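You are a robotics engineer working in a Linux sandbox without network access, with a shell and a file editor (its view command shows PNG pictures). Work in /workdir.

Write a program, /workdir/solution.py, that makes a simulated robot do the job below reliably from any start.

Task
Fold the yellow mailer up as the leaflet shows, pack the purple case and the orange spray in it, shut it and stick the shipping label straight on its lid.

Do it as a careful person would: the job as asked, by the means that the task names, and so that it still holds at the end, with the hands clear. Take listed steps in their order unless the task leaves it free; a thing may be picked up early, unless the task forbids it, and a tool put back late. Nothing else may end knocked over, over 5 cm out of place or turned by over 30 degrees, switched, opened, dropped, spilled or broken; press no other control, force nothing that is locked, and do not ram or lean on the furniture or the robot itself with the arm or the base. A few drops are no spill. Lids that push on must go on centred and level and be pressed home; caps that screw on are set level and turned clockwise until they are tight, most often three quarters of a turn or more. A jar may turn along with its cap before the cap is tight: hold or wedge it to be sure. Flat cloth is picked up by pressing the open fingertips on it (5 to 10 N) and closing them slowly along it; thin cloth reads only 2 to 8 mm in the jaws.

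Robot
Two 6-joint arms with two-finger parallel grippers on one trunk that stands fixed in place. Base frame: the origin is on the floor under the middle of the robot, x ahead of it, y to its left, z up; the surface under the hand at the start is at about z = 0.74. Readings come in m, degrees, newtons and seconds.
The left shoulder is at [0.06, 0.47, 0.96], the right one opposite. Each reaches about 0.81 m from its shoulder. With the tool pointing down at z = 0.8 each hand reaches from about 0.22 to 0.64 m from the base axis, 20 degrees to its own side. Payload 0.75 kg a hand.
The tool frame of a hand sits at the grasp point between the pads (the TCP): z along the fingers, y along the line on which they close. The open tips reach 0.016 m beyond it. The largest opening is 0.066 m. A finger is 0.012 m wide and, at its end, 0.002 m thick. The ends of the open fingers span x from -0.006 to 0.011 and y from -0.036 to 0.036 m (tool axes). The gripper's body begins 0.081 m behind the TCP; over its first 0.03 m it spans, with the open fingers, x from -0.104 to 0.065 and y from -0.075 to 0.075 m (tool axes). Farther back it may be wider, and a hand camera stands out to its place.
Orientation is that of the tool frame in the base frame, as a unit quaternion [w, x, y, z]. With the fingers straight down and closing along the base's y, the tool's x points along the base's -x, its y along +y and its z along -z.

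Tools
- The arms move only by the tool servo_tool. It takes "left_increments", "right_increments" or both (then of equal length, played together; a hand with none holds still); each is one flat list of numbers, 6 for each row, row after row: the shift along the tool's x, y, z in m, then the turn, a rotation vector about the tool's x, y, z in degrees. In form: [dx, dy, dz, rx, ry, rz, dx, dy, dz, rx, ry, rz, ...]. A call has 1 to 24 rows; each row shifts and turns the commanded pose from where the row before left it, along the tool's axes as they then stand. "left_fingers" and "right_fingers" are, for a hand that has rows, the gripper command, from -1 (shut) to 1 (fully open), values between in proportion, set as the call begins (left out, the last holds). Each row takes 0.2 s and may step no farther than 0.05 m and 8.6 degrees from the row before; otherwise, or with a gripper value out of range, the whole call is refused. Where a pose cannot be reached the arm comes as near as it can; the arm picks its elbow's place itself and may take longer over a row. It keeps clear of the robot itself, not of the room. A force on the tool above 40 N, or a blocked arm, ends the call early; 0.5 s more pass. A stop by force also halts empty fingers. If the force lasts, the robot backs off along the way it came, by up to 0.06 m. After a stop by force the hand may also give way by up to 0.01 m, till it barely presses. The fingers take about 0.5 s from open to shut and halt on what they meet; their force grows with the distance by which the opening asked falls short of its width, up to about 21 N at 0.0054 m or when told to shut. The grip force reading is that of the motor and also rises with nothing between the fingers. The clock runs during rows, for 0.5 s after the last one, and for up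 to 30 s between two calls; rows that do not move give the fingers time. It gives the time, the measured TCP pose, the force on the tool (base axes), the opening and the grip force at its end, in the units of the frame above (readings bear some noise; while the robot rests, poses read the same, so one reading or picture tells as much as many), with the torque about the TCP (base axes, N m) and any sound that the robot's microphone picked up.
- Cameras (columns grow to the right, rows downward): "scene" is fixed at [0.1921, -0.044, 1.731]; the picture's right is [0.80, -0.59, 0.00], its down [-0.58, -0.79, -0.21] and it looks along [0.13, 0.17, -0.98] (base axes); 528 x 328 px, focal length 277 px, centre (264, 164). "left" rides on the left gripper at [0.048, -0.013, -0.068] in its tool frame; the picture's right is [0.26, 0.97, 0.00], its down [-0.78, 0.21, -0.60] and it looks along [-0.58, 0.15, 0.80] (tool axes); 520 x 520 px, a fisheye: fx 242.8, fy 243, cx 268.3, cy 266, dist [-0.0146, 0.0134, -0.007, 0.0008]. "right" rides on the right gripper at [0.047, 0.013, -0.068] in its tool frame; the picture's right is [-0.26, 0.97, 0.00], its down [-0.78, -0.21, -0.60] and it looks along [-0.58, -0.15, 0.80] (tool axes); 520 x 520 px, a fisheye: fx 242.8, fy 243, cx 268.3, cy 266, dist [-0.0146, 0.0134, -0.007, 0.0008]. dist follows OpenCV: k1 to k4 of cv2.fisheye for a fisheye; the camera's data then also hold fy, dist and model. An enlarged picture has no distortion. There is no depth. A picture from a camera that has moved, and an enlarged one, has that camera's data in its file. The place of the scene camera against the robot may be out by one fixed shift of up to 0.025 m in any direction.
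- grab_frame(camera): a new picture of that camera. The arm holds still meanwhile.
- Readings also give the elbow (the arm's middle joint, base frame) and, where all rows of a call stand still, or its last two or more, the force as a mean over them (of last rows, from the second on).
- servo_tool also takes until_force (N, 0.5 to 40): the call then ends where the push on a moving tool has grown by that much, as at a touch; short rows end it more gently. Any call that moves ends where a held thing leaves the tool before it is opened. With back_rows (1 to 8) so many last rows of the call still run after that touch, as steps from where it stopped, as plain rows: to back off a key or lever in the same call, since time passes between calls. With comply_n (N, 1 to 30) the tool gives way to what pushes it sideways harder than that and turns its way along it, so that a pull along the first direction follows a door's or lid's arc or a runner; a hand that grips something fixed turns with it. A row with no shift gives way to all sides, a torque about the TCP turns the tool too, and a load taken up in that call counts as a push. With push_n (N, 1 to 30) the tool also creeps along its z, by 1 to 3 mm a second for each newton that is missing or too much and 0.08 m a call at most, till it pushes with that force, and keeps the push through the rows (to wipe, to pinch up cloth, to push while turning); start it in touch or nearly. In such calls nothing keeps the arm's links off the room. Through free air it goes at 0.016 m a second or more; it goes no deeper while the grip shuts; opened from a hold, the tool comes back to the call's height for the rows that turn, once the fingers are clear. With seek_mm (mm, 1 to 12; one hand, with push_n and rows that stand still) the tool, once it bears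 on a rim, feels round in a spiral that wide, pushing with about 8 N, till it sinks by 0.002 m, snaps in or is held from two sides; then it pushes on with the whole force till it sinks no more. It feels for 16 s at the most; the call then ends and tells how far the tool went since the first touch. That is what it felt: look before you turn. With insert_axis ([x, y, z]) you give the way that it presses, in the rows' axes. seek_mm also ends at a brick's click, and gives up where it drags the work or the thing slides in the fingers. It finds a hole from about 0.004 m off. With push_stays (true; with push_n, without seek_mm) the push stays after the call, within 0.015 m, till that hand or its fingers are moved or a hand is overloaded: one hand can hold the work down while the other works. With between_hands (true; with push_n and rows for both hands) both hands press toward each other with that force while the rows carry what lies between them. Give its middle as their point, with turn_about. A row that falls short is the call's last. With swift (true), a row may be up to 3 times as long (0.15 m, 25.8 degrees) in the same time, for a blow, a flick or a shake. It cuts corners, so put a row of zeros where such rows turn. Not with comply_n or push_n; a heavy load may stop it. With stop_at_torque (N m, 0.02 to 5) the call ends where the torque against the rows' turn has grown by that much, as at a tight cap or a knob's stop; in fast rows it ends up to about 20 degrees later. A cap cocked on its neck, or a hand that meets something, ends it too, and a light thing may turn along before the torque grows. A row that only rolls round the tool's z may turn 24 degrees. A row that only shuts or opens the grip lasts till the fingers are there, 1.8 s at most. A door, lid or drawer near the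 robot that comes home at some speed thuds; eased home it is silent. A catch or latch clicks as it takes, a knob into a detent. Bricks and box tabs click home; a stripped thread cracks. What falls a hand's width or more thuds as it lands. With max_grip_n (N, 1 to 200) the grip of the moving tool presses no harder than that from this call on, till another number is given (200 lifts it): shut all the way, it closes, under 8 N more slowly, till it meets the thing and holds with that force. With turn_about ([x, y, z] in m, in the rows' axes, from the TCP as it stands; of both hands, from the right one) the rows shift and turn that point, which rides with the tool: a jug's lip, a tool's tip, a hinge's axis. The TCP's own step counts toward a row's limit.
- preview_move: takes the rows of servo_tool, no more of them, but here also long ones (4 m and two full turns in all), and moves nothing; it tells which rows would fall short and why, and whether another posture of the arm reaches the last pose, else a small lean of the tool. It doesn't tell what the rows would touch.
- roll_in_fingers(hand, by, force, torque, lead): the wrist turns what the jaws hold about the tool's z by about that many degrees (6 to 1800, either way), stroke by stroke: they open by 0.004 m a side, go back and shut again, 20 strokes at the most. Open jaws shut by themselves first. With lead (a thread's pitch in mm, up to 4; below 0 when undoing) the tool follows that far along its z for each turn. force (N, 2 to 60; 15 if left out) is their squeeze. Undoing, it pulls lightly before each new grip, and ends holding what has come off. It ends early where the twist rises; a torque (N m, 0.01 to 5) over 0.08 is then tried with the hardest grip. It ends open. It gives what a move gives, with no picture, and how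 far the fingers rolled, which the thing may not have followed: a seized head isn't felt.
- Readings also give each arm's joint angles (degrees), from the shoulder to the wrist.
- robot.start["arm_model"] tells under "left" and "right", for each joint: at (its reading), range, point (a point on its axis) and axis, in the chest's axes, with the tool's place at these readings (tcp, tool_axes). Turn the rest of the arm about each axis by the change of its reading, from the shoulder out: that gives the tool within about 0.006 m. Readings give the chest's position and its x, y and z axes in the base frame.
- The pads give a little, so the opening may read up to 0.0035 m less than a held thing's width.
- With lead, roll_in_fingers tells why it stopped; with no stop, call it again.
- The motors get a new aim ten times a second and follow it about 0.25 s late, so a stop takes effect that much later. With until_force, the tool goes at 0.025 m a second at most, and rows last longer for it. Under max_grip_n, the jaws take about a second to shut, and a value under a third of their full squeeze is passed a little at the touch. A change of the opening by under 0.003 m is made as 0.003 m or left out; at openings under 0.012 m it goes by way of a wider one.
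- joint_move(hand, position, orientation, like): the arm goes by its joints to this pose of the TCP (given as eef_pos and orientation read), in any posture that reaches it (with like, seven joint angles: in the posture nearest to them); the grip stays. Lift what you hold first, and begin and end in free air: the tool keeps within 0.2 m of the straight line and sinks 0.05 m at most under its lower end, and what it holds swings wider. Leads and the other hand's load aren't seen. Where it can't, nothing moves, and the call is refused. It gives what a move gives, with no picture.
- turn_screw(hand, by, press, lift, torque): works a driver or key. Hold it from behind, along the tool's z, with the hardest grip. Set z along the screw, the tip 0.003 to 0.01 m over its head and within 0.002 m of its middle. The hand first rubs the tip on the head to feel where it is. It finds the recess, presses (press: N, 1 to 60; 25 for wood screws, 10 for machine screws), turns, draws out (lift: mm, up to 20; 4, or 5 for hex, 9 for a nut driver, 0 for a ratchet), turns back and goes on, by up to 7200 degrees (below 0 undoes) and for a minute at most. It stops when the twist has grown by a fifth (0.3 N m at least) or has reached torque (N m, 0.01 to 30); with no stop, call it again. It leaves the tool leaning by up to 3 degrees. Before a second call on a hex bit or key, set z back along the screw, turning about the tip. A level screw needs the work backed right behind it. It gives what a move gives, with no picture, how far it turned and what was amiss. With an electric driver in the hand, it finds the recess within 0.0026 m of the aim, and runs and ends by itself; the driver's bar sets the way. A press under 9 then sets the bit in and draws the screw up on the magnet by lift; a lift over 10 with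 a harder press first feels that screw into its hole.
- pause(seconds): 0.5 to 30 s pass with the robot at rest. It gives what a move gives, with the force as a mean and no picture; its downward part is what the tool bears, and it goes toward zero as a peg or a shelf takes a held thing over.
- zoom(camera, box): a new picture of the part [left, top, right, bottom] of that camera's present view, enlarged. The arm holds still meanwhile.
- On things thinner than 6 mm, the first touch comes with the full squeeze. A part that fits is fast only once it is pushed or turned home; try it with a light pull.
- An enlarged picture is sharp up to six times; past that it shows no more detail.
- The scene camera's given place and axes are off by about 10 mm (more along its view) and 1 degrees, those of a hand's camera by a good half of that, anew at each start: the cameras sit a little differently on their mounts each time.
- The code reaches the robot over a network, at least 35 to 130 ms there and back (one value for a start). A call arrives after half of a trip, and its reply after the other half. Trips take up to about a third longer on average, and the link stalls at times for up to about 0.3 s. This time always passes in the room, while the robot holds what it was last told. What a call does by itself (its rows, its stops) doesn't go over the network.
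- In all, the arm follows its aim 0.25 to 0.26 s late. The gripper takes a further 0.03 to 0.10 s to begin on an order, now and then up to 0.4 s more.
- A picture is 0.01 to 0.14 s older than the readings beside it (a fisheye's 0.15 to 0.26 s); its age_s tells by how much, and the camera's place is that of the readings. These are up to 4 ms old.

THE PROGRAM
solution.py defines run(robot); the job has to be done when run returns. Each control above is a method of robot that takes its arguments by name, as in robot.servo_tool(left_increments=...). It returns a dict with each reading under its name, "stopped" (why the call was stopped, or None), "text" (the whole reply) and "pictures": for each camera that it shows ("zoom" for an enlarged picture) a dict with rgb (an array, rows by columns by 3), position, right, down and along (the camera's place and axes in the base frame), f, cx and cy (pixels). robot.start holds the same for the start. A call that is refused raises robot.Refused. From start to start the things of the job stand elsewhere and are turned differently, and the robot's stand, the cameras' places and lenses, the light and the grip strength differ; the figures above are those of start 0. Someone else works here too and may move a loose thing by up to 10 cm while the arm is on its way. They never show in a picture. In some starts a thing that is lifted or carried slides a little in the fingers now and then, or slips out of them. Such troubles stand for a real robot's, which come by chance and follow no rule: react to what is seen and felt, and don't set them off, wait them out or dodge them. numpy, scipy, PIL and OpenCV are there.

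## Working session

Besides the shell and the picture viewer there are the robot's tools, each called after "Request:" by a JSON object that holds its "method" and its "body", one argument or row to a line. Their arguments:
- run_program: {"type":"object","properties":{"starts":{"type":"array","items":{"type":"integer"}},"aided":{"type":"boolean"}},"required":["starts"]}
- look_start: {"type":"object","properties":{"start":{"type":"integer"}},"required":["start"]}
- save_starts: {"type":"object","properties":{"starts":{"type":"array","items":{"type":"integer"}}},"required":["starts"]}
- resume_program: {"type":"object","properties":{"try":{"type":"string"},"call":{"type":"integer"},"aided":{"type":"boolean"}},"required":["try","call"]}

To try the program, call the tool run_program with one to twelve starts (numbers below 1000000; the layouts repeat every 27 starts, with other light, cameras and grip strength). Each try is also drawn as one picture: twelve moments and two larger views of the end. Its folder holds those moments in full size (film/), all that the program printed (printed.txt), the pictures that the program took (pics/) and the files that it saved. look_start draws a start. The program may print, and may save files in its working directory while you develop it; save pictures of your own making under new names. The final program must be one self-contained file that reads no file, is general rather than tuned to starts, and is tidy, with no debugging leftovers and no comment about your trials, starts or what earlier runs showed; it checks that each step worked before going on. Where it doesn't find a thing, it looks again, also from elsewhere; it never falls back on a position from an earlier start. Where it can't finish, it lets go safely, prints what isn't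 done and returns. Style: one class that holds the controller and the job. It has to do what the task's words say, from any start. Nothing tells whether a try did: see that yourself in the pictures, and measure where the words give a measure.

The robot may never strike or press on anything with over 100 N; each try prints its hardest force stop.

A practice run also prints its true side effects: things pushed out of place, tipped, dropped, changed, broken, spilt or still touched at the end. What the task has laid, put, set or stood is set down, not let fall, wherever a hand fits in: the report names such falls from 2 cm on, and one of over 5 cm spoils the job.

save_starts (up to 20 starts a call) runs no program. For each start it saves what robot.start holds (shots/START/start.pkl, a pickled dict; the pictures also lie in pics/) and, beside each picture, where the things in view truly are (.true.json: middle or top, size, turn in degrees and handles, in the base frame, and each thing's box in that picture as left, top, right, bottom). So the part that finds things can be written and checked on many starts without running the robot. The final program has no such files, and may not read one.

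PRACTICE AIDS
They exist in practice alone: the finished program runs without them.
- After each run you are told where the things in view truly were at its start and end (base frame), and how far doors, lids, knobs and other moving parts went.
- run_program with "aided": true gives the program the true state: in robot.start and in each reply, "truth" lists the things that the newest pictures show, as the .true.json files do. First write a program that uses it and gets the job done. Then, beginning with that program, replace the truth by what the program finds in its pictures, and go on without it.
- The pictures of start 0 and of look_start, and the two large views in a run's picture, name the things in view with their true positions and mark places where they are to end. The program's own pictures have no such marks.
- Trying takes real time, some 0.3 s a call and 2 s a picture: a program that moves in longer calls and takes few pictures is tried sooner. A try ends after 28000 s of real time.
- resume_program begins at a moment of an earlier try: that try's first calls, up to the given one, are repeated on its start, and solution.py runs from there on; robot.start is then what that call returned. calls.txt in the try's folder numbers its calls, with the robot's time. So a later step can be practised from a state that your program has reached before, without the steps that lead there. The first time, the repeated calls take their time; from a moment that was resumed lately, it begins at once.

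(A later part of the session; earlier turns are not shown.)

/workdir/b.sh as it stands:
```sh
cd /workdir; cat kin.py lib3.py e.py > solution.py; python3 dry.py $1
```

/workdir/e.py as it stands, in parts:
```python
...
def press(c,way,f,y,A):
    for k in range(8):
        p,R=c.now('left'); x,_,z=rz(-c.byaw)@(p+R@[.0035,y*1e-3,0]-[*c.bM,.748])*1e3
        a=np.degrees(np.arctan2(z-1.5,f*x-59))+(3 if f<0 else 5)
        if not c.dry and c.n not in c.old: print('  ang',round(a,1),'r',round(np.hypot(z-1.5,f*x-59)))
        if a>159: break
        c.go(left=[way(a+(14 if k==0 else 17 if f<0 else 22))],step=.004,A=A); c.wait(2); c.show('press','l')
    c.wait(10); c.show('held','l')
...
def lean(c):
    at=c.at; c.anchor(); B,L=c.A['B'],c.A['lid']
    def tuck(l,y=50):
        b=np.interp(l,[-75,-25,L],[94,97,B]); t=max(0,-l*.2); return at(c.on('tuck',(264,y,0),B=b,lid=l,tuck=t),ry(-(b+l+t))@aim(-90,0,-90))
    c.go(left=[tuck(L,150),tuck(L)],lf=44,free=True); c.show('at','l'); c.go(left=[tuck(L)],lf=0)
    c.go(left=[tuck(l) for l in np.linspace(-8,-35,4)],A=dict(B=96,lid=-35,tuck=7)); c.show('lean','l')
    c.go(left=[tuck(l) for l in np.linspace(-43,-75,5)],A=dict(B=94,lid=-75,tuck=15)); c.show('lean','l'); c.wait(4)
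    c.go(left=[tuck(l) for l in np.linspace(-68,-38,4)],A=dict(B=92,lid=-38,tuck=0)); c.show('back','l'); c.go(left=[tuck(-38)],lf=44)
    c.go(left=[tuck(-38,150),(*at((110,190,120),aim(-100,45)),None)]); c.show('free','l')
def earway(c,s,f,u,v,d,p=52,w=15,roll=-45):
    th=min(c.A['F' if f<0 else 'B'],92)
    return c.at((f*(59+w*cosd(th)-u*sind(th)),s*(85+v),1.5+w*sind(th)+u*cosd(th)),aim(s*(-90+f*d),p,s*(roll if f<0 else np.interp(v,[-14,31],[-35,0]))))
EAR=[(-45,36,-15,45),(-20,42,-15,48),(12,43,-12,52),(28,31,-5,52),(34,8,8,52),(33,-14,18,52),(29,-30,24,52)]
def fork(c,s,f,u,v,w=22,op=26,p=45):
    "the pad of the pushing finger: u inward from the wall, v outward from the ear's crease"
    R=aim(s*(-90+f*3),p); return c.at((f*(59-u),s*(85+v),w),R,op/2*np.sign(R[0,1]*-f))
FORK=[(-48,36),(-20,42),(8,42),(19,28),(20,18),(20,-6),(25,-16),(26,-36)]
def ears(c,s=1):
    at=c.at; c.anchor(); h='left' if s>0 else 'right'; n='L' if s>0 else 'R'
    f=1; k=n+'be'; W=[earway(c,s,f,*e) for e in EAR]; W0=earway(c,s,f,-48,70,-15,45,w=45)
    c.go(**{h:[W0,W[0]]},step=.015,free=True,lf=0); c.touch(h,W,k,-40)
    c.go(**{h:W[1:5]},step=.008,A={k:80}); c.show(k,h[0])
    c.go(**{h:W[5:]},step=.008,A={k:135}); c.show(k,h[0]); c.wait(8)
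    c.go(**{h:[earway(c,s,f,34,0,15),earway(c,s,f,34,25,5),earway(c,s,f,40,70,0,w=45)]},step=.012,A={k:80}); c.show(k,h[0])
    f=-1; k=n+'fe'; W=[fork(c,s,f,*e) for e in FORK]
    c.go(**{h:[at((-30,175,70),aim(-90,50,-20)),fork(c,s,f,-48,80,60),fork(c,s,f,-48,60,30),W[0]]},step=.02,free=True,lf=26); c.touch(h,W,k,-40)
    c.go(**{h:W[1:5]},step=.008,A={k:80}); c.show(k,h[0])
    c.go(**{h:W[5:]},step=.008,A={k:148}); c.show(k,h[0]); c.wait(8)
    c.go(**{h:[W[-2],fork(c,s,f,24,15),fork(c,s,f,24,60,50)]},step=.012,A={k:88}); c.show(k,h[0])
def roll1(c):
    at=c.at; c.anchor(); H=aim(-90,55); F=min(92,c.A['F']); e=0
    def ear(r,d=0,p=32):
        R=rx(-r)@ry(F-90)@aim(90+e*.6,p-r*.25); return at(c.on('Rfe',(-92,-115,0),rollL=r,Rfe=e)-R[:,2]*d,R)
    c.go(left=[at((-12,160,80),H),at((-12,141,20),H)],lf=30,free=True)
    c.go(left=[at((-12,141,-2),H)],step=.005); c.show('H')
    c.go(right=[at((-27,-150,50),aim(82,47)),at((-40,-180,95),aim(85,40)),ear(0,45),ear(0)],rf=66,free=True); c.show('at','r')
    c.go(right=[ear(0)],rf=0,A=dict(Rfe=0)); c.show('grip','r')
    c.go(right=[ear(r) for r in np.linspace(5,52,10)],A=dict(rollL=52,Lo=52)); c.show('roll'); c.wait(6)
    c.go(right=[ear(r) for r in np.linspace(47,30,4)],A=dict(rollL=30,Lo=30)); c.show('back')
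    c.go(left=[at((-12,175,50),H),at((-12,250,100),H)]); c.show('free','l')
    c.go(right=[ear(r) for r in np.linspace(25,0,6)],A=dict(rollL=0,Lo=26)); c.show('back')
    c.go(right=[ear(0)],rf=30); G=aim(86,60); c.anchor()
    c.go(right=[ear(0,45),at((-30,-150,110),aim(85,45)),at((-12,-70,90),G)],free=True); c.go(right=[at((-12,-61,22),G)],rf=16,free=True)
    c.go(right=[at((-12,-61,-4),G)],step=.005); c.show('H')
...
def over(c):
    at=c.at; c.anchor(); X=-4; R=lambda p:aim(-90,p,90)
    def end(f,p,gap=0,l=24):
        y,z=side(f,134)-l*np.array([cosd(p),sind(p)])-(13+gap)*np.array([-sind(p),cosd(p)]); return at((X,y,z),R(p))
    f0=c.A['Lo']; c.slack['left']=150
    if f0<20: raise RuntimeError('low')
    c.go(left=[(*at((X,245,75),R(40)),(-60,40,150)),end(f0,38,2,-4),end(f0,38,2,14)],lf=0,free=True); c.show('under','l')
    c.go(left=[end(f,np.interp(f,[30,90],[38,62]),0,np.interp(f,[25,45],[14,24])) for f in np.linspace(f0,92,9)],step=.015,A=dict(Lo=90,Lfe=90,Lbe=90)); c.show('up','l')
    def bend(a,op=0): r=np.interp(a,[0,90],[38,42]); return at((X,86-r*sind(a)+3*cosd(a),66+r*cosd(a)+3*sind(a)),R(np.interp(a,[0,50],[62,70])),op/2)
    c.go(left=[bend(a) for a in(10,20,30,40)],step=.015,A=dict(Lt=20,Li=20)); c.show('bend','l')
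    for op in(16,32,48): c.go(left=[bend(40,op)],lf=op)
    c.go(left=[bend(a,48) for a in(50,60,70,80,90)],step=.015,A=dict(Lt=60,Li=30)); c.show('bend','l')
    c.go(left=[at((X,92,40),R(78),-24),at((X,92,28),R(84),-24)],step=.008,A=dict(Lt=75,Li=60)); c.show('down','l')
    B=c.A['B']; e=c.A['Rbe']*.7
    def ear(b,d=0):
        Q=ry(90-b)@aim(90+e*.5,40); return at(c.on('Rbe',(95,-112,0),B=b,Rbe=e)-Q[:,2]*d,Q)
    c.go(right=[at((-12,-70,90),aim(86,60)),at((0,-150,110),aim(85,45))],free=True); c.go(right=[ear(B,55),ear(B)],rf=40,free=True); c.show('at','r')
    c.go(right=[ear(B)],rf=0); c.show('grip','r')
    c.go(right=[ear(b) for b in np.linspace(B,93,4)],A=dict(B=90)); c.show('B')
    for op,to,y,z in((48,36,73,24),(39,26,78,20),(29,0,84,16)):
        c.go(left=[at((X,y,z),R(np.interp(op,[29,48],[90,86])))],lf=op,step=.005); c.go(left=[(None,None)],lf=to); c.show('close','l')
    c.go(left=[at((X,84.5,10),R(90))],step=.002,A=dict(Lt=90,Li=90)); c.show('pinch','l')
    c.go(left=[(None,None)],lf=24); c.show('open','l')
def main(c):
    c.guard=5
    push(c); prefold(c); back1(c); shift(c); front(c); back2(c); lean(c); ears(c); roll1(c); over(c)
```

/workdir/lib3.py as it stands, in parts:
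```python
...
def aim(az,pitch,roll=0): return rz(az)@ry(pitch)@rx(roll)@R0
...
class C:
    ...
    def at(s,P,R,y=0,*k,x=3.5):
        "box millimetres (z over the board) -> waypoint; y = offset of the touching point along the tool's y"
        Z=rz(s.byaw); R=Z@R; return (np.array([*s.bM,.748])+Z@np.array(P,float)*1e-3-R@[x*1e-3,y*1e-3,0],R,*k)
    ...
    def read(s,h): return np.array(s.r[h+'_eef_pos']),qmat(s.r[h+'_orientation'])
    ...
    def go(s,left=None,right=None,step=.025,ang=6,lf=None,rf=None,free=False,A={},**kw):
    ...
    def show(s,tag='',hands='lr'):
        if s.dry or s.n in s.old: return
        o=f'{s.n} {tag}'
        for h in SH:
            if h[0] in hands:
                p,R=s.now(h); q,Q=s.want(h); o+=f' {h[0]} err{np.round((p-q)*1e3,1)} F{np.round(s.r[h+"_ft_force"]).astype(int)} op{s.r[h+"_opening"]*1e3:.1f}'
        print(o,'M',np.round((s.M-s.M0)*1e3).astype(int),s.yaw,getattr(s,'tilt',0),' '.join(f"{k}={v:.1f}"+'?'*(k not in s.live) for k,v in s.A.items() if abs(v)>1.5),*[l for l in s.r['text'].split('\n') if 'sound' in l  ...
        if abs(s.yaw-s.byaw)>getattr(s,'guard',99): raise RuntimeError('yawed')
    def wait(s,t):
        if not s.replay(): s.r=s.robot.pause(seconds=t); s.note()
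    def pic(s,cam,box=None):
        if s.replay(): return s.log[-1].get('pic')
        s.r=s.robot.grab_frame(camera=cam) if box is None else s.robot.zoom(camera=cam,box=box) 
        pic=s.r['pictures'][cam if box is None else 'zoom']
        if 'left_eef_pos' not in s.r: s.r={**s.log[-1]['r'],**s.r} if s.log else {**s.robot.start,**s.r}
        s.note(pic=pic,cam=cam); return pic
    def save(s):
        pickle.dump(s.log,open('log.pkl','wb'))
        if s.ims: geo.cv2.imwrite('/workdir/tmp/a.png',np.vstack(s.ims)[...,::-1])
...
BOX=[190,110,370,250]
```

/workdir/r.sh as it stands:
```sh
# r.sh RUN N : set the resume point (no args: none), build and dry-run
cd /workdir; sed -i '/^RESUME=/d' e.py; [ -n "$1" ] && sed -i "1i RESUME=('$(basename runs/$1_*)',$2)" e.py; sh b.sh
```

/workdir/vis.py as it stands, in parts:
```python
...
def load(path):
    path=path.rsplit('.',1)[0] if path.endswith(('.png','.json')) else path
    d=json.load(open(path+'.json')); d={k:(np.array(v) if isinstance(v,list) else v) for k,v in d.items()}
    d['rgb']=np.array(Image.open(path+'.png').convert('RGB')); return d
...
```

```bash
cd /workdir; python3 - <<'E'
import pickle,numpy as np
L=pickle.load(open('runs/049_start0/log.pkl','rb'))
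for l in L:
    if l['n'] in(73,74,75,76,77): print(l['n'],{k:v for k,v in l['state'][7].items() if k in('B','Lbe','Lo','lid')},l['state'][5],l['state'][6],l['r']['left_ft_force'],[ (t['name'][14:],t['centre'],t.get('axis')) for t in l['r']['truth'] if 'left back' in t['name']])
E
python3 -c "
from PIL import Image
i=Image.open('/workdir/runs/049_start0/film/11_229s.png'); print(i.size); i.save('/workdir/tmp/a.png')"
```

```text
73 {'Lbe': -40.5, 'lid': -25.6, 'B': np.float64(87.70973845683676), 'Lo': 0.0} [0.392 0.095] 1.0 [0.8, 1.1, -5.3] [('left back ear', [0.468, 0.201, 0.779], [0.04, 0.0, 1.0])]
74 {'Lbe': -40.8, 'lid': -25.6, 'B': 87.6, 'Lo': 0.0} [0.392 0.095] 1.0 [-11.1, 3.5, 4.7] [('left back ear', [0.468, 0.201, 0.779], [0.04, 0.0, 1.0])]
75 {'Lbe': 33.3, 'lid': -25.6, 'B': 99.8, 'Lo': -4.4} [0.38  0.095] 5.0 [12.6, 1.8, -6.4] [('left back ear', [0.411, 0.204, 0.781], [-0.17, -0.04, 0.99])]
76 {'Lbe': 69.9, 'lid': -25.6, 'B': 92.5, 'Lo': -0.3} [0.387 0.092] 3.0 [-3.0, 30.7, 11.7] [('left back ear', [0.416, 0.187, 0.779], [-0.04, 0.0, 1.0])]
77 {'Lbe': 70.5, 'lid': -25.6, 'B': 92.5, 'Lo': -0.1} [0.388 0.089] 2.0 [1.9, 24.1, 7.3] [('left back ear', [0.417, 0.184, 0.779], [-0.04, 0.0, 1.0])]
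(640, 400)
```

View /workdir/tmp/a.png

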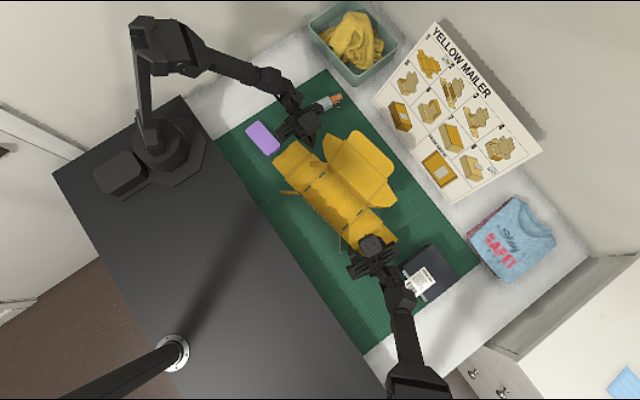

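```bash
cd /workdir
python3 - <<'E'
s=open('e.py').read()
s=s.replace('''        if a>159: break
        c.go(left=[way(a+(14 if k==0 else 17 if f<0 else 22))]''','''        if a>156: break
        c.go(left=[way(min(a+14,168))]''').replace("for k in range(8):\n        p,R=c.now","for k in range(10):\n        p,R=c.now")
s=s.replace("(*at((110,190,120),aim(-100,45)),None)]); c.show('free','l')","(*at((110,190,120),aim(-100,45)),None)]); c.show('free','l'); c.pic('scene',BOX)")
a=s.index("    f=-1; k=n+'fe'"); b=s.index("def roll1(")
s=s[:a]+'''    f=-1; k=n+'fe'; W=[earway(c,s,f,*e) for e in EAR]; W0=earway(c,s,f,-48,70,-15,45,w=45)
    c.go(left=[at((-30,185,60),aim(-90,52,-45)),at((-100,180,50),aim(-80,52,-45))],free=True)
    c.go(**{h:[W0,W[0]]},step=.015,free=True,lf=0)
    c.go(**{h:W[1:5]},step=.008,A={k:80}); c.show(k,h[0])
    c.go(**{h:[fork(c,s,f,32,9,op=0)]},step=.008); c.go(**{h:[fork(c,s,f,32,9)]},lf=26,step=.004); W=[fork(c,s,f,*e) for e in FORK]
    c.go(**{h:W},step=.008,A={k:148}); c.show(k,h[0]); c.wait(8)
    c.go(**{h:[W[-2],fork(c,s,f,24,15),fork(c,s,f,24,60,50)]},step=.012,A={k:88}); c.show(k,h[0])
'''+s[b:]
s=s.replace("FORK=[(-48,36),(-20,42),(8,42),(19,28),(20,18),(20,-6)","FORK=[(20,9),(20,-6)")
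open('e.py','w').write(s)
E
sh r.sh 043 86 | grep -v '[0-9]\]} | $' | cut -c1-200 | head -8
```

```text
   touch Lbe -38(95,140) -6(104,137) 28(99,139) 50(99,139) 86(78,119) 122(78,120) 144(77,124)
87 J {'l': [-21, 29, 124, -84, 42, 141]} | l.f/Lfe=-1 r.f/board=-16 r.f/table=-8 r.f/Ro=1 r.f/Rt=-1 r.f/Ri=-1
89 J {'l': [-29, 29, 123, -90, 38, 140]} | l.f/F=-0
92 J {'l': [-18, 25, 124, -68, 36, 127]} dql=13 | 
93 J {'l': [-18, 29, 124, -72, 35, 133]} | l.f/Lo=-1 l.f/board=-5 l.f/Lt=-1 l.f/table=3 l.f/Li=3
94 J {'r': [43, 38, 110, 109, 44, -140]} | r.f/Rfe=6
95 J {'r': [43, 38, 110, 109, 44, -140]} | r.f/Rfe=-1
96 J {'r': [60, 48, 38, 11, 80, -28]} dqr=18 | r.cam/Ri=4
```

Request:
{"method": "resume_program", "body": {
  "try": "043_start0",
  "call": 86,
  "aided": true
}}

```text
start 0: the program ran to its end; ended at 315 s after 39 calls; force stops 0; side effects: order box right back ear is still touched; order box left inner is still touched; picture: runs/050_start0/film.png
truly, at the start (base frame, m): yellow mailer middle [0.3, 0.076, 0.749], turned -90.0 degrees; purple case middle [0.306, 0.376, 0.759], turned -174.0 degrees; yellow mailer inside top [0.304, 0.076, 0.751], turned -90.0 degrees; orange spray middle [0.539, 0.348, 0.765], turned -96.0 degrees; shipping label middle [0.41, -0.236, 0.823], turned -90.0 degrees; yellow mailer right back ear middle [0.389, -0.035, 0.749], turned to 0.0 degrees (shut 90.0, open 0.0); yellow mailer right outer wall middle [0.3, -0.044, 0.749], turned to 0.0 degrees (shut 90.0, open 0.0); yellow mailer right wall top middle [0.3, -0.079, 0.749], turned to -0.0 degrees (shut 90.0, open 0.0); yellow mailer right inner wall middle [0.3, -0.113, 0.749], turned to -0.0 degrees (shut 90.0, open 0.0); yellow mailer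 back wall middle [0.391, 0.076, 0.749], turned to -0.0 degrees (shut 90.0, open 0.0); packing board middle [0.392, 0.076, 0.744], turned -90.0 degrees; yellow mailer right lid wing middle [0.48, -0.024, 0.749], turned to 0.0 degrees (shut 90.0, open 0.0); yellow mailer right front ear middle [0.211, -0.035, 0.749], turned to -0.0 degrees (shut 90.0, open 0.0); yellow mailer lid middle [0.479, 0.076, 0.749], turned to 0.0 degrees (shut 90.0, open 0.0); yellow mailer front wall middle [0.21, 0.076, 0.749], turned to 0.0 degrees (shut 90.0, open 0.0); label feeder middle [0.453, -0.236, 0.785], turned -90.0 degrees
truly, at the end (base frame, m): yellow mailer middle [0.402, 0.096, 0.75], turned -94.0 degrees; purple case middle [0.307, 0.376, 0.759], turned -174.0 degrees; yellow mailer inside top [0.406, 0.096, 0.752], turned -94.0 degrees; orange spray middle [0.54, 0.349, 0.765], turned -96.0 degrees; shipping label middle [0.411, -0.236, 0.823], turned -90.0 degrees; yellow mailer left outer wall middle [0.409, 0.185, 0.781], turned to 89.6 degrees (shut 90.0, open 0.0); yellow mailer left front ear middle [0.374, 0.184, 0.781], turned to 89.5 degrees (shut 90.0, open 0.0); yellow mailer left inner wall middle [0.408, 0.173, 0.786], turned to 112.0 degrees (shut 90.0, open 0.0); yellow mailer right back ear middle [0.449, -0.018, 0.781], turned to 6.6 degrees (shut 90.0, open 0.0); yellow mailer left wall top middle [0.408, 0.182, 0.815], turned to 57.7 degrees (shut 90.0, open 0.0); yellow mailer left back ear middle [0.44, 0.179, 0.779], turned to 89.5 degrees (shut 90.0, open 0.0); yellow mailer right outer wall middle [0.394, -0.023, 0.751], turned to 0.5 degrees (shut 90.0, open 0.0); yellow mailer right lid wing middle [0.474, -0.009, 0.867], turned to -0.1 degrees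 (shut 90.0, open 0.0); yellow mailer right wall top middle [0.391, -0.058, 0.751], turned to 0.6 degrees (shut 90.0, open 0.0); yellow mailer front wall middle [0.342, 0.101, 0.781], turned to 87.6 degrees (shut 90.0, open 0.0); yellow mailer right inner wall middle [0.389, -0.092, 0.752], turned to -0.0 degrees (shut 90.0, open 0.0)
truly, parts that move: yellow mailer right back ear turns from 90 (shut) to 0 (open) degrees: 0 at the start, -44.3 to 8 on the way, 6.6 at the end; yellow mailer right outer wall turns from 90 (shut) to 0 (open) degrees: 0 at the start, -0.1 to 0.7 on the way, 0.5 at the end; yellow mailer right wall top turns from 90 (shut) to 0 (open) degrees: -0 at the start, -0 to 1.8 on the way, 0.6 at the end; yellow mailer right inner wall turns from 90 (shut) to 0 (open) degrees: -0 at the start, -0 to -0 on the way, -0 at the end; yellow mailer back wall turns from 90 (shut) to 0 (open) degrees: -0 at the start, -0 to 152.1 on the way, 78.1 at the end; yellow mailer right lid wing turns from 90 (shut) to 0 (open) degrees: 0 at the start, -0.1 to 0 on the way, -0.1 at the end; yellow mailer right front ear turns from 90 (shut) to 0 (open) degrees: -0 at the start, -58.3 to 2 on the way, -9 at the end; yellow mailer lid turns from 90 (shut) to 0 (open) degrees: 0 at the start, -48.4 to 5.1 on the way, -21.9 at the end
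5 Lfe=87.4
99 free l err[-0.7 -2.5 -2.6] F[-2 -1 -7] op30.0 M [95 29] -2.0 30 Lbe=81.3? Rbe=-21.8 lid=-21.5? B=75.1 Lo=30.7? F=86.9 Lfe=87.4
100 back l err[-0.2 -2.2 -1.7] F[ 1 -1 -8] op30.0 r err[-1.6  3.6  2.3] F[1 3 4] op2.0 M [92 20] -3.0 1 Lbe=81.3? Rbe=-21.8 lid=-21.5? B=77.2 Lo=26.0 F=87.5 Rfe=2.0 Lfe=87.4?
104 H l err[ 1.2 -1.6 -0.1] F[ 4  0 -6] op30.0 r err[2.1 4.3 7.7] F[-10 -13  11] op16.2 M [93 20] -3.0 0 Lbe=81.3? Rbe=-21.8 lid=-21.9? B=77.1 Lo=26.0? F=87.6 Rfe=-9.0 Lfe=87.4
105 under l err[-2.2 -1.9 -1.3] F[-7  0  6] op0.0 M [93 20] -3.0 0 Lbe=81.3? Rbe=-21.8 lid=-21.9? B=77.1 Lo=25.9 F=87.6 Rfe=-9.0 Lfe=87.4?
107 up l err[ 1.4  3.1 -0.4] F[-9  6  2] op0.0 M [93 20] -3.0 0 Lbe=88.9 Rbe=-21.8? lid=-21.9? B=77.1 Lo=87.6 Lt=6.5 Li=5.8 F=87.6 Rfe=-9.0 Lfe=89.3
108 bend l err[ 1.9  4.9 -0.6] F[-9  9  2] op0.0 M [93 20] -3.0 0 Lbe=91.3 Rbe=-21.8? lid=-21.9? B=77.1 Lo=90.4 Lt=23.5 Li=12.9 F=87.6 Rfe=-9.0 Lfe=90.1
112 bend l err[3.2 3.7 2.2] F[-7  7  5] op47.9 M [93 20] -3.0 0 Lbe=97.3 Rbe=-21.8? lid=-21.9? B=77.9 Lo=90.4 Lt=66.0 Li=19.9 F=87.6 Rfe=-9.0 Lfe=90.1
113 down l err[ 1.8 -0.5  1.9] F[-8  7  3] op48.2 M [93 20] -3.0 0 Lbe=93.6 Rbe=-21.8? lid=-21.9? B=78.2 Lo=90.0 Lt=58.0 Li=74.1 F=87.6 Rfe=-9.0 Lfe=89.6
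115 at r err[-0.4  1.   0.2] F[-11  -9   5] op39.9 M [92 20] -3.0 0 Lbe=89.0 Rbe=-23.0 lid=-21.9? B=78.1 Lo=87.9 Lt=57.8 Li=77.4 F=87.6 Rfe=-9.0? Lfe=89.3
116 grip r err[0.3 2.7 1.5] F[-11  -7   6] op2.0 M [99 21] -2.0 0 Lbe=88.9 Rbe=7.4 lid=-21.9? B=77.2 Lo=87.9 Lt=52.3 Li=81.6 F=87.6 Rfe=-9.0? Lfe=89.3
117 B l err[1.9 0.1 0.2] F[-5  4  2] op48.2 r err[ 0.3  1.3 -0.6] F[12  8 -7] op2.0 M [100  20] -2.0 0 Lbe=89.3 Rbe=8.0 lid=-21.9? B=91.7 Lo=85.1 Lt=55.3 Li=80.2 F=87.6 Rfe=-9.0? Lfe=89.0
119 close l err[1.2 0.8 0.9] F[-8  6  4] op34.7 M [100  21] -3.0 0 Lbe=89.4 Rbe=7.3 lid=-21.9? B=91.7 Lo=87.5 Lt=54.9 Li=94.8 F=87.6 Rfe=-9.0? Lfe=89.3
121 close l err[1.5 0.3 0.2] F[-8  7  4] op26.4 M [100  21] -4.0 0 Lbe=89.5 Rbe=6.9 lid=-21.9? B=91.7 Lo=88.6 Lt=57.8 Li=102.2 F=87.6 Rfe=-9.0? Lfe=89.4
123 close l err[1.9 0.6 0.4] F[-7  7  3] op8.3 M [102  19] -3.0 0 Lbe=89.8 Rbe=7.6 lid=-21.9? B=91.7 Lo=90.3 Lt=62.2 Li=117.5 F=87.6 Rfe=-9.0? Lfe=89.9
124 pinch l err[ 2.8 -0.4  6.1] F[-4  3 16] op8.3 M [103  19] -4.0 0 Lbe=89.8 Rbe=7.7 lid=-21.9? B=91.2 Lo=90.3 Lt=62.2 Li=117.5 F=87.6 Rfe=-9.0? Lfe=89.9
125 open l err[ 3.  -0.9  1.1] F[ 0 -1  5] op24.4 M [102  20] -4.0 0 Lbe=89.5 Rbe=6.6 lid=-21.9? B=91.8 Lo=89.6 Lt=57.7 Li=112.0 F=87.6 Rfe=-9.0? Lfe=89.5
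```

```bash
cd /workdir; python3 - <<'E'
s=open('e.py').read()
l="    c.go(left=[at((X,92,40),R(78),-24),at((X,92,28),R(84),-24)],step=.008,A=dict(Lt=75,Li=60)); c.show('down','l')\n"
s=s.replace(l,"")
s=s.replace("    for op,to,y,z in(","""    for z,p in((52,72),(44,76),(36,80),(28,84)): c.go(left=[at((X,92,z),R(p),-24)],step=.004,A=dict(Lt=90,Li=45)); c.show('down','l')
    for op,to,y,z in(""")
open('e.py','w').write(s)
E
sh r.sh 050 112 | grep -v '[0-9]\]} | $' | cut -c1-200 | head -8
```

```text
   touch Lbe -38(95,140) -6(104,137) 28(99,139) 50(99,139) 86(78,119) 122(78,120) 144(77,124)
113 J {'r': [40, 24, 106, 68, 32, -94]} dqr=14 | l.f/Li=-1 l.f/Lfe=3 l.f/Lo=-0 l.f/Lt=6
114 J {'r': [35, 48, 81, 71, 43, -89]} | r.f/Rbe=3
115 J {'r': [35, 48, 81, 71, 43, -89]} | r.f/Rbe=-1
120 J {'l': [-40, 30, 100, -9, 45, 147]} | l.f/Li=2
121 J {'l': [-40, 31, 100, -7, 46, 145]} | l.f/Li=-1
122 J {'l': [-40, 31, 100, -7, 46, 145]} | l.f/Lfe=5 l.f/Lo=2
124 J {'l': [-40, 32, 100, -5, 46, 143]} | l.f/Lfe=5 l.f/Lo=2
```

Request:
{"method": "resume_program", "body": {
  "try": "050_start0",
  "call": 112,
  "aided": true
}}

```text
start 0: the program ran to its end; ended at 319 s after 17 calls; force stops 0; side effects: order box right back ear is still touched; order box left inner is still touched; picture: runs/051_start0/film.png
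truly, at the start (base frame, m): yellow mailer middle [0.3, 0.076, 0.749], turned -90.0 degrees; purple case middle [0.306, 0.376, 0.759], turned -174.0 degrees; yellow mailer inside top [0.304, 0.076, 0.751], turned -90.0 degrees; orange spray middle [0.539, 0.348, 0.765], turned -96.0 degrees; shipping label middle [0.41, -0.236, 0.823], turned -90.0 degrees; yellow mailer right back ear middle [0.389, -0.035, 0.749], turned to 0.0 degrees (shut 90.0, open 0.0); yellow mailer right outer wall middle [0.3, -0.044, 0.749], turned to 0.0 degrees (shut 90.0, open 0.0); yellow mailer right wall top middle [0.3, -0.079, 0.749], turned to -0.0 degrees (shut 90.0, open 0.0); yellow mailer right inner wall middle [0.3, -0.113, 0.749], turned to -0.0 degrees (shut 90.0, open 0.0); yellow mailer back wall middle [0.391, 0.076, 0.749], turned to -0.0 degrees (shut 90.0, open 0.0); packing board middle [0.392, 0.076, 0.744], turned -90.0 degrees; yellow mailer right lid wing middle [0.48, -0.024, 0.749], turned to 0.0 degrees (shut 90.0, open 0.0); yellow mailer right front ear middle [0.211, -0.035, 0.749], turned to -0.0 degrees (shut 90.0, open 0.0); yellow mailer lid middle [0.479, 0.076, 0.749], turned to 0.0 degrees (shut 90.0, open 0.0); yellow mailer front wall middle [0.21, 0.076, 0.749], turned to 0.0 degrees (shut 90.0, open 0.0); label feeder middle [0.453, -0.236, 0.785], turned -90.0 degrees
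truly, at the end (base frame, m): yellow mailer middle [0.397, 0.097, 0.75], turned -93.0 degrees; purple case middle [0.307, 0.376, 0.759], turned -174.0 degrees; yellow mailer inside top [0.401, 0.097, 0.752], turned -93.0 degrees; orange spray middle [0.54, 0.349, 0.765], turned -96.0 degrees; yellow mailer left inner wall middle [0.401, 0.171, 0.783], turned to 76.2 degrees (shut 90.0, open 0.0); yellow mailer left outer wall middle [0.401, 0.186, 0.781], turned to 89.0 degrees (shut 90.0, open 0.0); yellow mailer right back ear middle [0.447, -0.016, 0.781], turned to 7.3 degrees (shut 90.0, open 0.0); yellow mailer left front ear middle [0.367, 0.184, 0.781], turned to 89.4 degrees (shut 90.0, open 0.0); yellow mailer right outer wall middle [0.391, -0.023, 0.751], turned to 0.2 degrees (shut 90.0, open 0.0); yellow mailer right lid wing middle [0.471, -0.007, 0.868], turned to -0.1 degrees (shut 90.0, open 0.0); yellow mailer right wall top middle [0.39, -0.058, 0.751], turned to 0.6 degrees (shut 90.0, open 0.0); yellow mailer front wall middle [0.337, 0.1, 0.781], turned to 87.6 degrees (shut 90.0, open 0.0); yellow mailer right inner wall middle [0.388, -0.092, 0.752], turned to -0.0 degrees (shut 90.0, open 0.0); yellow mailer back wall middle [0.455, 0.094, 0.782], turned to 91.2 degrees (shut 90.0, open 0.0); packing board middle [0.393, 0.076, 0.744], turned -90.0 degrees; yellow mailer right front ear middle [0.327, -0.011, 0.78], turned to -9.1 degrees (shut 90.0, open 0.0)
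truly, parts that move: yellow mailer right back ear turns from 90 (shut) to 0 (open) degrees: 0 at the start, -21.9 to 9.6 on the way, 7.3 at the end; yellow mailer right outer wall turns from 90 (shut) to 0 (open) degrees: 0 at the start, -0.1 to 0.3 on the way, 0.2 at the end; yellow mailer right wall top turns from 90 (shut) to 0 (open) degrees: -0 at the start, -0 to 1.8 on the way, 0.6 at the end; yellow mailer right inner wall turns from 90 (shut) to 0 (open) degrees: -0 at the start, -0 to -0 on the way, -0 at the end; yellow mailer back wall turns from 90 (shut) to 0 (open) degrees: -0 at the start, -0 to 91.2 on the way, 91.2 at the end; yellow mailer right lid wing turns from 90 (shut) to 0 (open) degrees: 0 at the start, -0.1 to 0 on the way, -0.1 at the end; yellow mailer right front ear turns from 90 (shut) to 0 (open) degrees: -0 at the start, -28.8 to 2 on the way, -9.1 at the end; yellow mailer lid turns from 90 (shut) to 0 (open) degrees: 0 at the start, -21.9 to 0 on the way, -21.9 at the end
114 at r err[-1.2  0.4  2.1] F[-11  -9   5] op40.3 M [92 22] -2.0 0 Lbe=99.5 Rbe=-19.8 lid=-21.9? B=77.9 Lo=90.4 Lt=69.7 Li=17.3 F=87.6 Rfe=-9.0? Lfe=90.0
115 grip r err[-1.6  3.5  2.6] F[-13  -9   7] op2.0 M [94 21] 0.0 0 Lbe=98.6 Rbe=9.3 lid=-21.9? B=76.7 Lo=89.5 Lt=69.2 Li=18.5 F=87.6 Rfe=-9.0? Lfe=89.5
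116 B l err[2.8 1.3 1.8] F[-3  4  4] op48.2 r err[-2.2  2.4 -0.5] F[10  9 -8] op2.0 M [94 21] 0.0 0 Lbe=89.5 Rbe=9.2 lid=-21.9? B=91.7 Lo=89.6 Lt=70.4 Li=17.1 F=87.7 Rfe=-9.0? Lfe=89.5
117 down l err[2.7 1.2 1.3] F[-8  6  3] op48.2 M [94 20] 0.0 0 Lbe=89.4 Rbe=9.3 lid=-21.9? B=91.7 Lo=87.2 Lt=75.7 Li=17.1 F=87.7 Rfe=-9.0? Lfe=89.2
118 down l err[2.4 1.5 2. ] F[-9  8  3] op47.9 M [94 20] 0.0 0 Lbe=89.4 Rbe=9.6 lid=-21.9? B=91.1 Lo=87.8 Lt=87.8 Li=18.8 F=87.6 Rfe=-9.0? Lfe=89.3
119 down l err[2.2 1.5 2.4] F[-7  7  4] op48.2 M [94 20] -1.0 0 Lbe=89.5 Rbe=9.5 lid=-21.9? B=91.1 Lo=88.7 Lt=98.1 Li=20.8 F=87.6 Rfe=-9.0? Lfe=89.4
120 down l err[1.9 0.5 2.1] F[-8  7  4] op48.2 M [94 20] -1.0 0 Lbe=89.5 Rbe=9.4 lid=-21.9? B=91.2 Lo=88.7 Lt=98.3 Li=32.4 F=87.6 Rfe=-9.0? Lfe=89.4
122 close l err[1.5 0.2 1.7] F[-4  3  3] op35.0 M [95 21] -1.0 0 Lbe=89.5 Rbe=8.7 lid=-21.9? B=91.1 Lo=88.8 Lt=98.1 Li=48.5 F=87.6 Rfe=-9.0? Lfe=89.4
124 STOP l err[1.3 0.4 1.2] F[-4  3  0] op25.4 r err[-3.   1.9  0.7] F[-2 -1  1] op2.0 M [96 21] -2.0 0 Lbe=89.5 Rbe=8.3 lid=-21.9? B=91.7 Lo=89.1 Lt=98.2 Li=61.9 F=87.6 Rfe=-9.0? Lfe=89.5
STOP stopped in row 1 (left hand): the held thing left the tool; the commanded pose is now the measured one
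125 close l err[ 0.4 -0.5  1.3] F[0 0 3] op25.4 M [95 20] -2.0 0 Lbe=89.5 Rbe=8.0 lid=-21.9? B=91.1 Lo=89.1 Lt=98.1 Li=62.0 F=87.6 Rfe=-9.0? Lfe=89.5
127 close l err[ 0.7 -3.6  4.7] F[-2  1  5] op22.4 M [96 22] -2.0 1 Lbe=89.5 Rbe=7.3 lid=-21.9? B=91.7 Lo=89.1 Lt=93.1 Li=69.6 F=87.6 Rfe=-9.0? Lfe=89.5
128 pinch l err[ 2.5 -4.1 10.1] F[ 1 -2 13] op20.5 M [97 21] -3.0 0 Lbe=89.5 Rbe=7.6 lid=-21.9? B=91.2 Lo=89.0 Lt=86.3 Li=79.4 F=87.6 Rfe=-9.0? Lfe=89.4
129 open l err[ 2.3 -4.5  6.3] F[ 2 -3  5] op24.8 M [97 21] -3.0 0 Lbe=89.5 Rbe=7.3 lid=-21.9? B=91.2 Lo=89.0 Lt=88.4 Li=76.2 F=87.6 Rfe=-9.0? Lfe=89.4
```

```bash
cd /workdir
python3 - <<'E'
s=open('e.py').read()
a=s.index("    c.go(left=[at((X,84.5,10),R(90))]"); b=s.index("def main")
s=s[:a]+'''    for p in(82,76,90,80,90):
        op=c.r['left_opening']*1e3 if not c.dry else 15
        c.go(left=[at((X,90-op/2,15),R(p))],step=.002,ang=2,A=dict(Lt=90,Li=90)); c.show('rock','l')
    c.go(left=[(None,None)],lf=30); c.show('open','l')
'''+s[b:]
open('e.py','w').write(s)
E
sh r.sh 051 127 | grep -v '[0-9]\]} | $' | cut -c1-200 | head -8
```

```text
   touch Lbe -38(95,140) -6(104,137) 28(99,139) 50(99,139) 86(78,119) 122(78,120) 144(77,124)
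128 J {'l': [-37, 31, 104, -13, 40, 152]} | l.f/Lfe=-1 l.f/Lbe=-1 l.f/Lo=-1 l.f/Lt=-1 l.f/Li=-1 r.f/Rbe=-1
```

Request:
{"method": "resume_program", "body": {
  "try": "051_start0",
  "call": 127,
  "aided": true
}}

```text
start 0: the program ran to its end; ended at 325 s after 6 calls; force stops 0; side effects: order box right back ear is still touched; picture: runs/052_start0/film.png
truly, at the start (base frame, m): yellow mailer middle [0.3, 0.076, 0.749], turned -90.0 degrees; purple case middle [0.306, 0.376, 0.759], turned -174.0 degrees; yellow mailer inside top [0.304, 0.076, 0.751], turned -90.0 degrees; orange spray middle [0.539, 0.348, 0.765], turned -96.0 degrees; shipping label middle [0.41, -0.236, 0.823], turned -90.0 degrees; yellow mailer right back ear middle [0.389, -0.035, 0.749], turned to 0.0 degrees (shut 90.0, open 0.0); yellow mailer right outer wall middle [0.3, -0.044, 0.749], turned to 0.0 degrees (shut 90.0, open 0.0); yellow mailer right wall top middle [0.3, -0.079, 0.749], turned to -0.0 degrees (shut 90.0, open 0.0); yellow mailer right inner wall middle [0.3, -0.113, 0.749], turned to -0.0 degrees (shut 90.0, open 0.0); yellow mailer back wall middle [0.391, 0.076, 0.749], turned to -0.0 degrees (shut 90.0, open 0.0); packing board middle [0.392, 0.076, 0.744], turned -90.0 degrees; yellow mailer right lid wing middle [0.48, -0.024, 0.749], turned to 0.0 degrees (shut 90.0, open 0.0); yellow mailer right front ear middle [0.211, -0.035, 0.749], turned to -0.0 degrees (shut 90.0, open 0.0); yellow mailer lid middle [0.479, 0.076, 0.749], turned to 0.0 degrees (shut 90.0, open 0.0); yellow mailer front wall middle [0.21, 0.076, 0.749], turned to 0.0 degrees (shut 90.0, open 0.0); label feeder middle [0.453, -0.236, 0.785], turned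 -90.0 degrees
truly, at the end (base frame, m): yellow mailer middle [0.397, 0.096, 0.753], turned -92.0 degrees; purple case middle [0.307, 0.376, 0.759], turned -174.0 degrees; yellow mailer inside top [0.401, 0.096, 0.755], turned -92.0 degrees; orange spray middle [0.54, 0.349, 0.765], turned -96.0 degrees; shipping label middle [0.411, -0.236, 0.823], turned -90.0 degrees; yellow mailer left inner wall middle [0.399, 0.178, 0.783], turned to 98.8 degrees (shut 90.0, open 0.0); yellow mailer left outer wall middle [0.399, 0.185, 0.781], turned to 89.6 degrees (shut 90.0, open 0.0); yellow mailer right back ear middle [0.448, -0.015, 0.788], turned to 8.6 degrees (shut 90.0, open 0.0); yellow mailer left front ear middle [0.366, 0.183, 0.781], turned to 89.5 degrees (shut 90.0, open 0.0); yellow mailer left wall top middle [0.399, 0.183, 0.813], turned to 80.4 degrees (shut 90.0, open 0.0); yellow mailer left back ear middle [0.431, 0.181, 0.779], turned to 89.5 degrees (shut 90.0, open 0.0); yellow mailer right outer wall middle [0.393, -0.024, 0.758], turned to 0.1 degrees (shut 90.0, open 0.0); yellow mailer right lid wing middle [0.473, -0.002, 0.874], turned to -0.1 degrees (shut 90.0, open 0.0); yellow mailer right wall top middle [0.392, -0.059, 0.76], turned to 0.6 degrees (shut 90.0, open 0.0); yellow mailer right inner wall middle [0.391, -0.093, 0.761], turned to -0.0 degrees (shut 90.0, open 0.0); yellow mailer front wall middle [0.337, 0.099, 0.784], turned to 88.1 degrees (shut 90.0, open 0.0)
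truly, parts that move: yellow mailer right back ear turns from 90 (shut) to 0 (open) degrees: 0 at the start, -19.8 to 9.6 on the way, 8.6 at the end; yellow mailer right outer wall turns from 90 (shut) to 0 (open) degrees: 0 at the start, 0 to 0.3 on the way, 0.1 at the end; yellow mailer right wall top turns from 90 (shut) to 0 (open) degrees: -0 at the start, -0 to 0.7 on the way, 0.6 at the end; yellow mailer right inner wall turns from 90 (shut) to 0 (open) degrees: -0 at the start, -0 to -0 on the way, -0 at the end; yellow mailer back wall turns from 90 (shut) to 0 (open) degrees: -0 at the start, -0 to 91.2 on the way, 91.2 at the end; yellow mailer right lid wing turns from 90 (shut) to 0 (open) degrees: 0 at the start, -0.1 to 0 on the way, -0.1 at the end; yellow mailer right front ear turns from 90 (shut) to 0 (open) degrees: -0 at the start, -9 to -0 on the way, -9 at the end; yellow mailer lid turns from 90 (shut) to 0 (open) degrees: 0 at the start, 0 to 0 on the way, 0 at the end
128 rock l err[3.4 2.9 6.7] F[ 8 -3  1] op10.6 M [99 18] -2.0 0 Lbe=89.6 Rbe=9.1 lid=-21.9? B=91.2 Lo=89.9 Lt=69.4 Li=108.9 F=87.6 Rfe=-9.0? Lfe=89.6
129 rock l err[ 2.5 -2.4  6.5] F[ 11 -10  -4] op13.5 M [98 19] -2.0 2 Lbe=89.5 Rbe=8.5 lid=-21.9? B=91.2 Lo=89.7 Lt=67.7 Li=107.9 F=87.6 Rfe=-9.0? Lfe=89.5
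130 rock l err[2.6 1.3 5. ] F[-8 11  6] op8.6 M [98 19] -2.0 2 Lbe=89.8 Rbe=8.8 lid=-21.9? B=91.2 Lo=90.3 Lt=73.5 Li=106.7 F=87.1 Rfe=-9.0? Lfe=89.9
131 rock l err[ 2.1 -2.2  4.7] F[ 8 -9 -4] op10.6 M [98 19] -2.0 2 Lbe=89.6 Rbe=8.8 lid=-21.9? B=91.2 Lo=89.8 Lt=72.6 Li=106.8 F=87.1 Rfe=-9.0? Lfe=89.5
132 rock l err[1.1 0.7 3.9] F[-9  8  5] op8.6 M [97 20] -2.0 2 Lbe=89.8 Rbe=8.6 lid=-21.9? B=91.2 Lo=90.3 Lt=80.3 Li=100.1 F=87.2 Rfe=-9.0? Lfe=89.9 heard: click, click
133 open l err[0.6 0.3 1.8] F[-8  7  2] op30.4 M [97 20] -2.0 2 Lbe=89.5 Rbe=8.6 lid=-21.9? B=91.2 Lo=89.6 Lt=80.4 Li=98.8 F=88.1 Rfe=-9.0? Lfe=89.5
```

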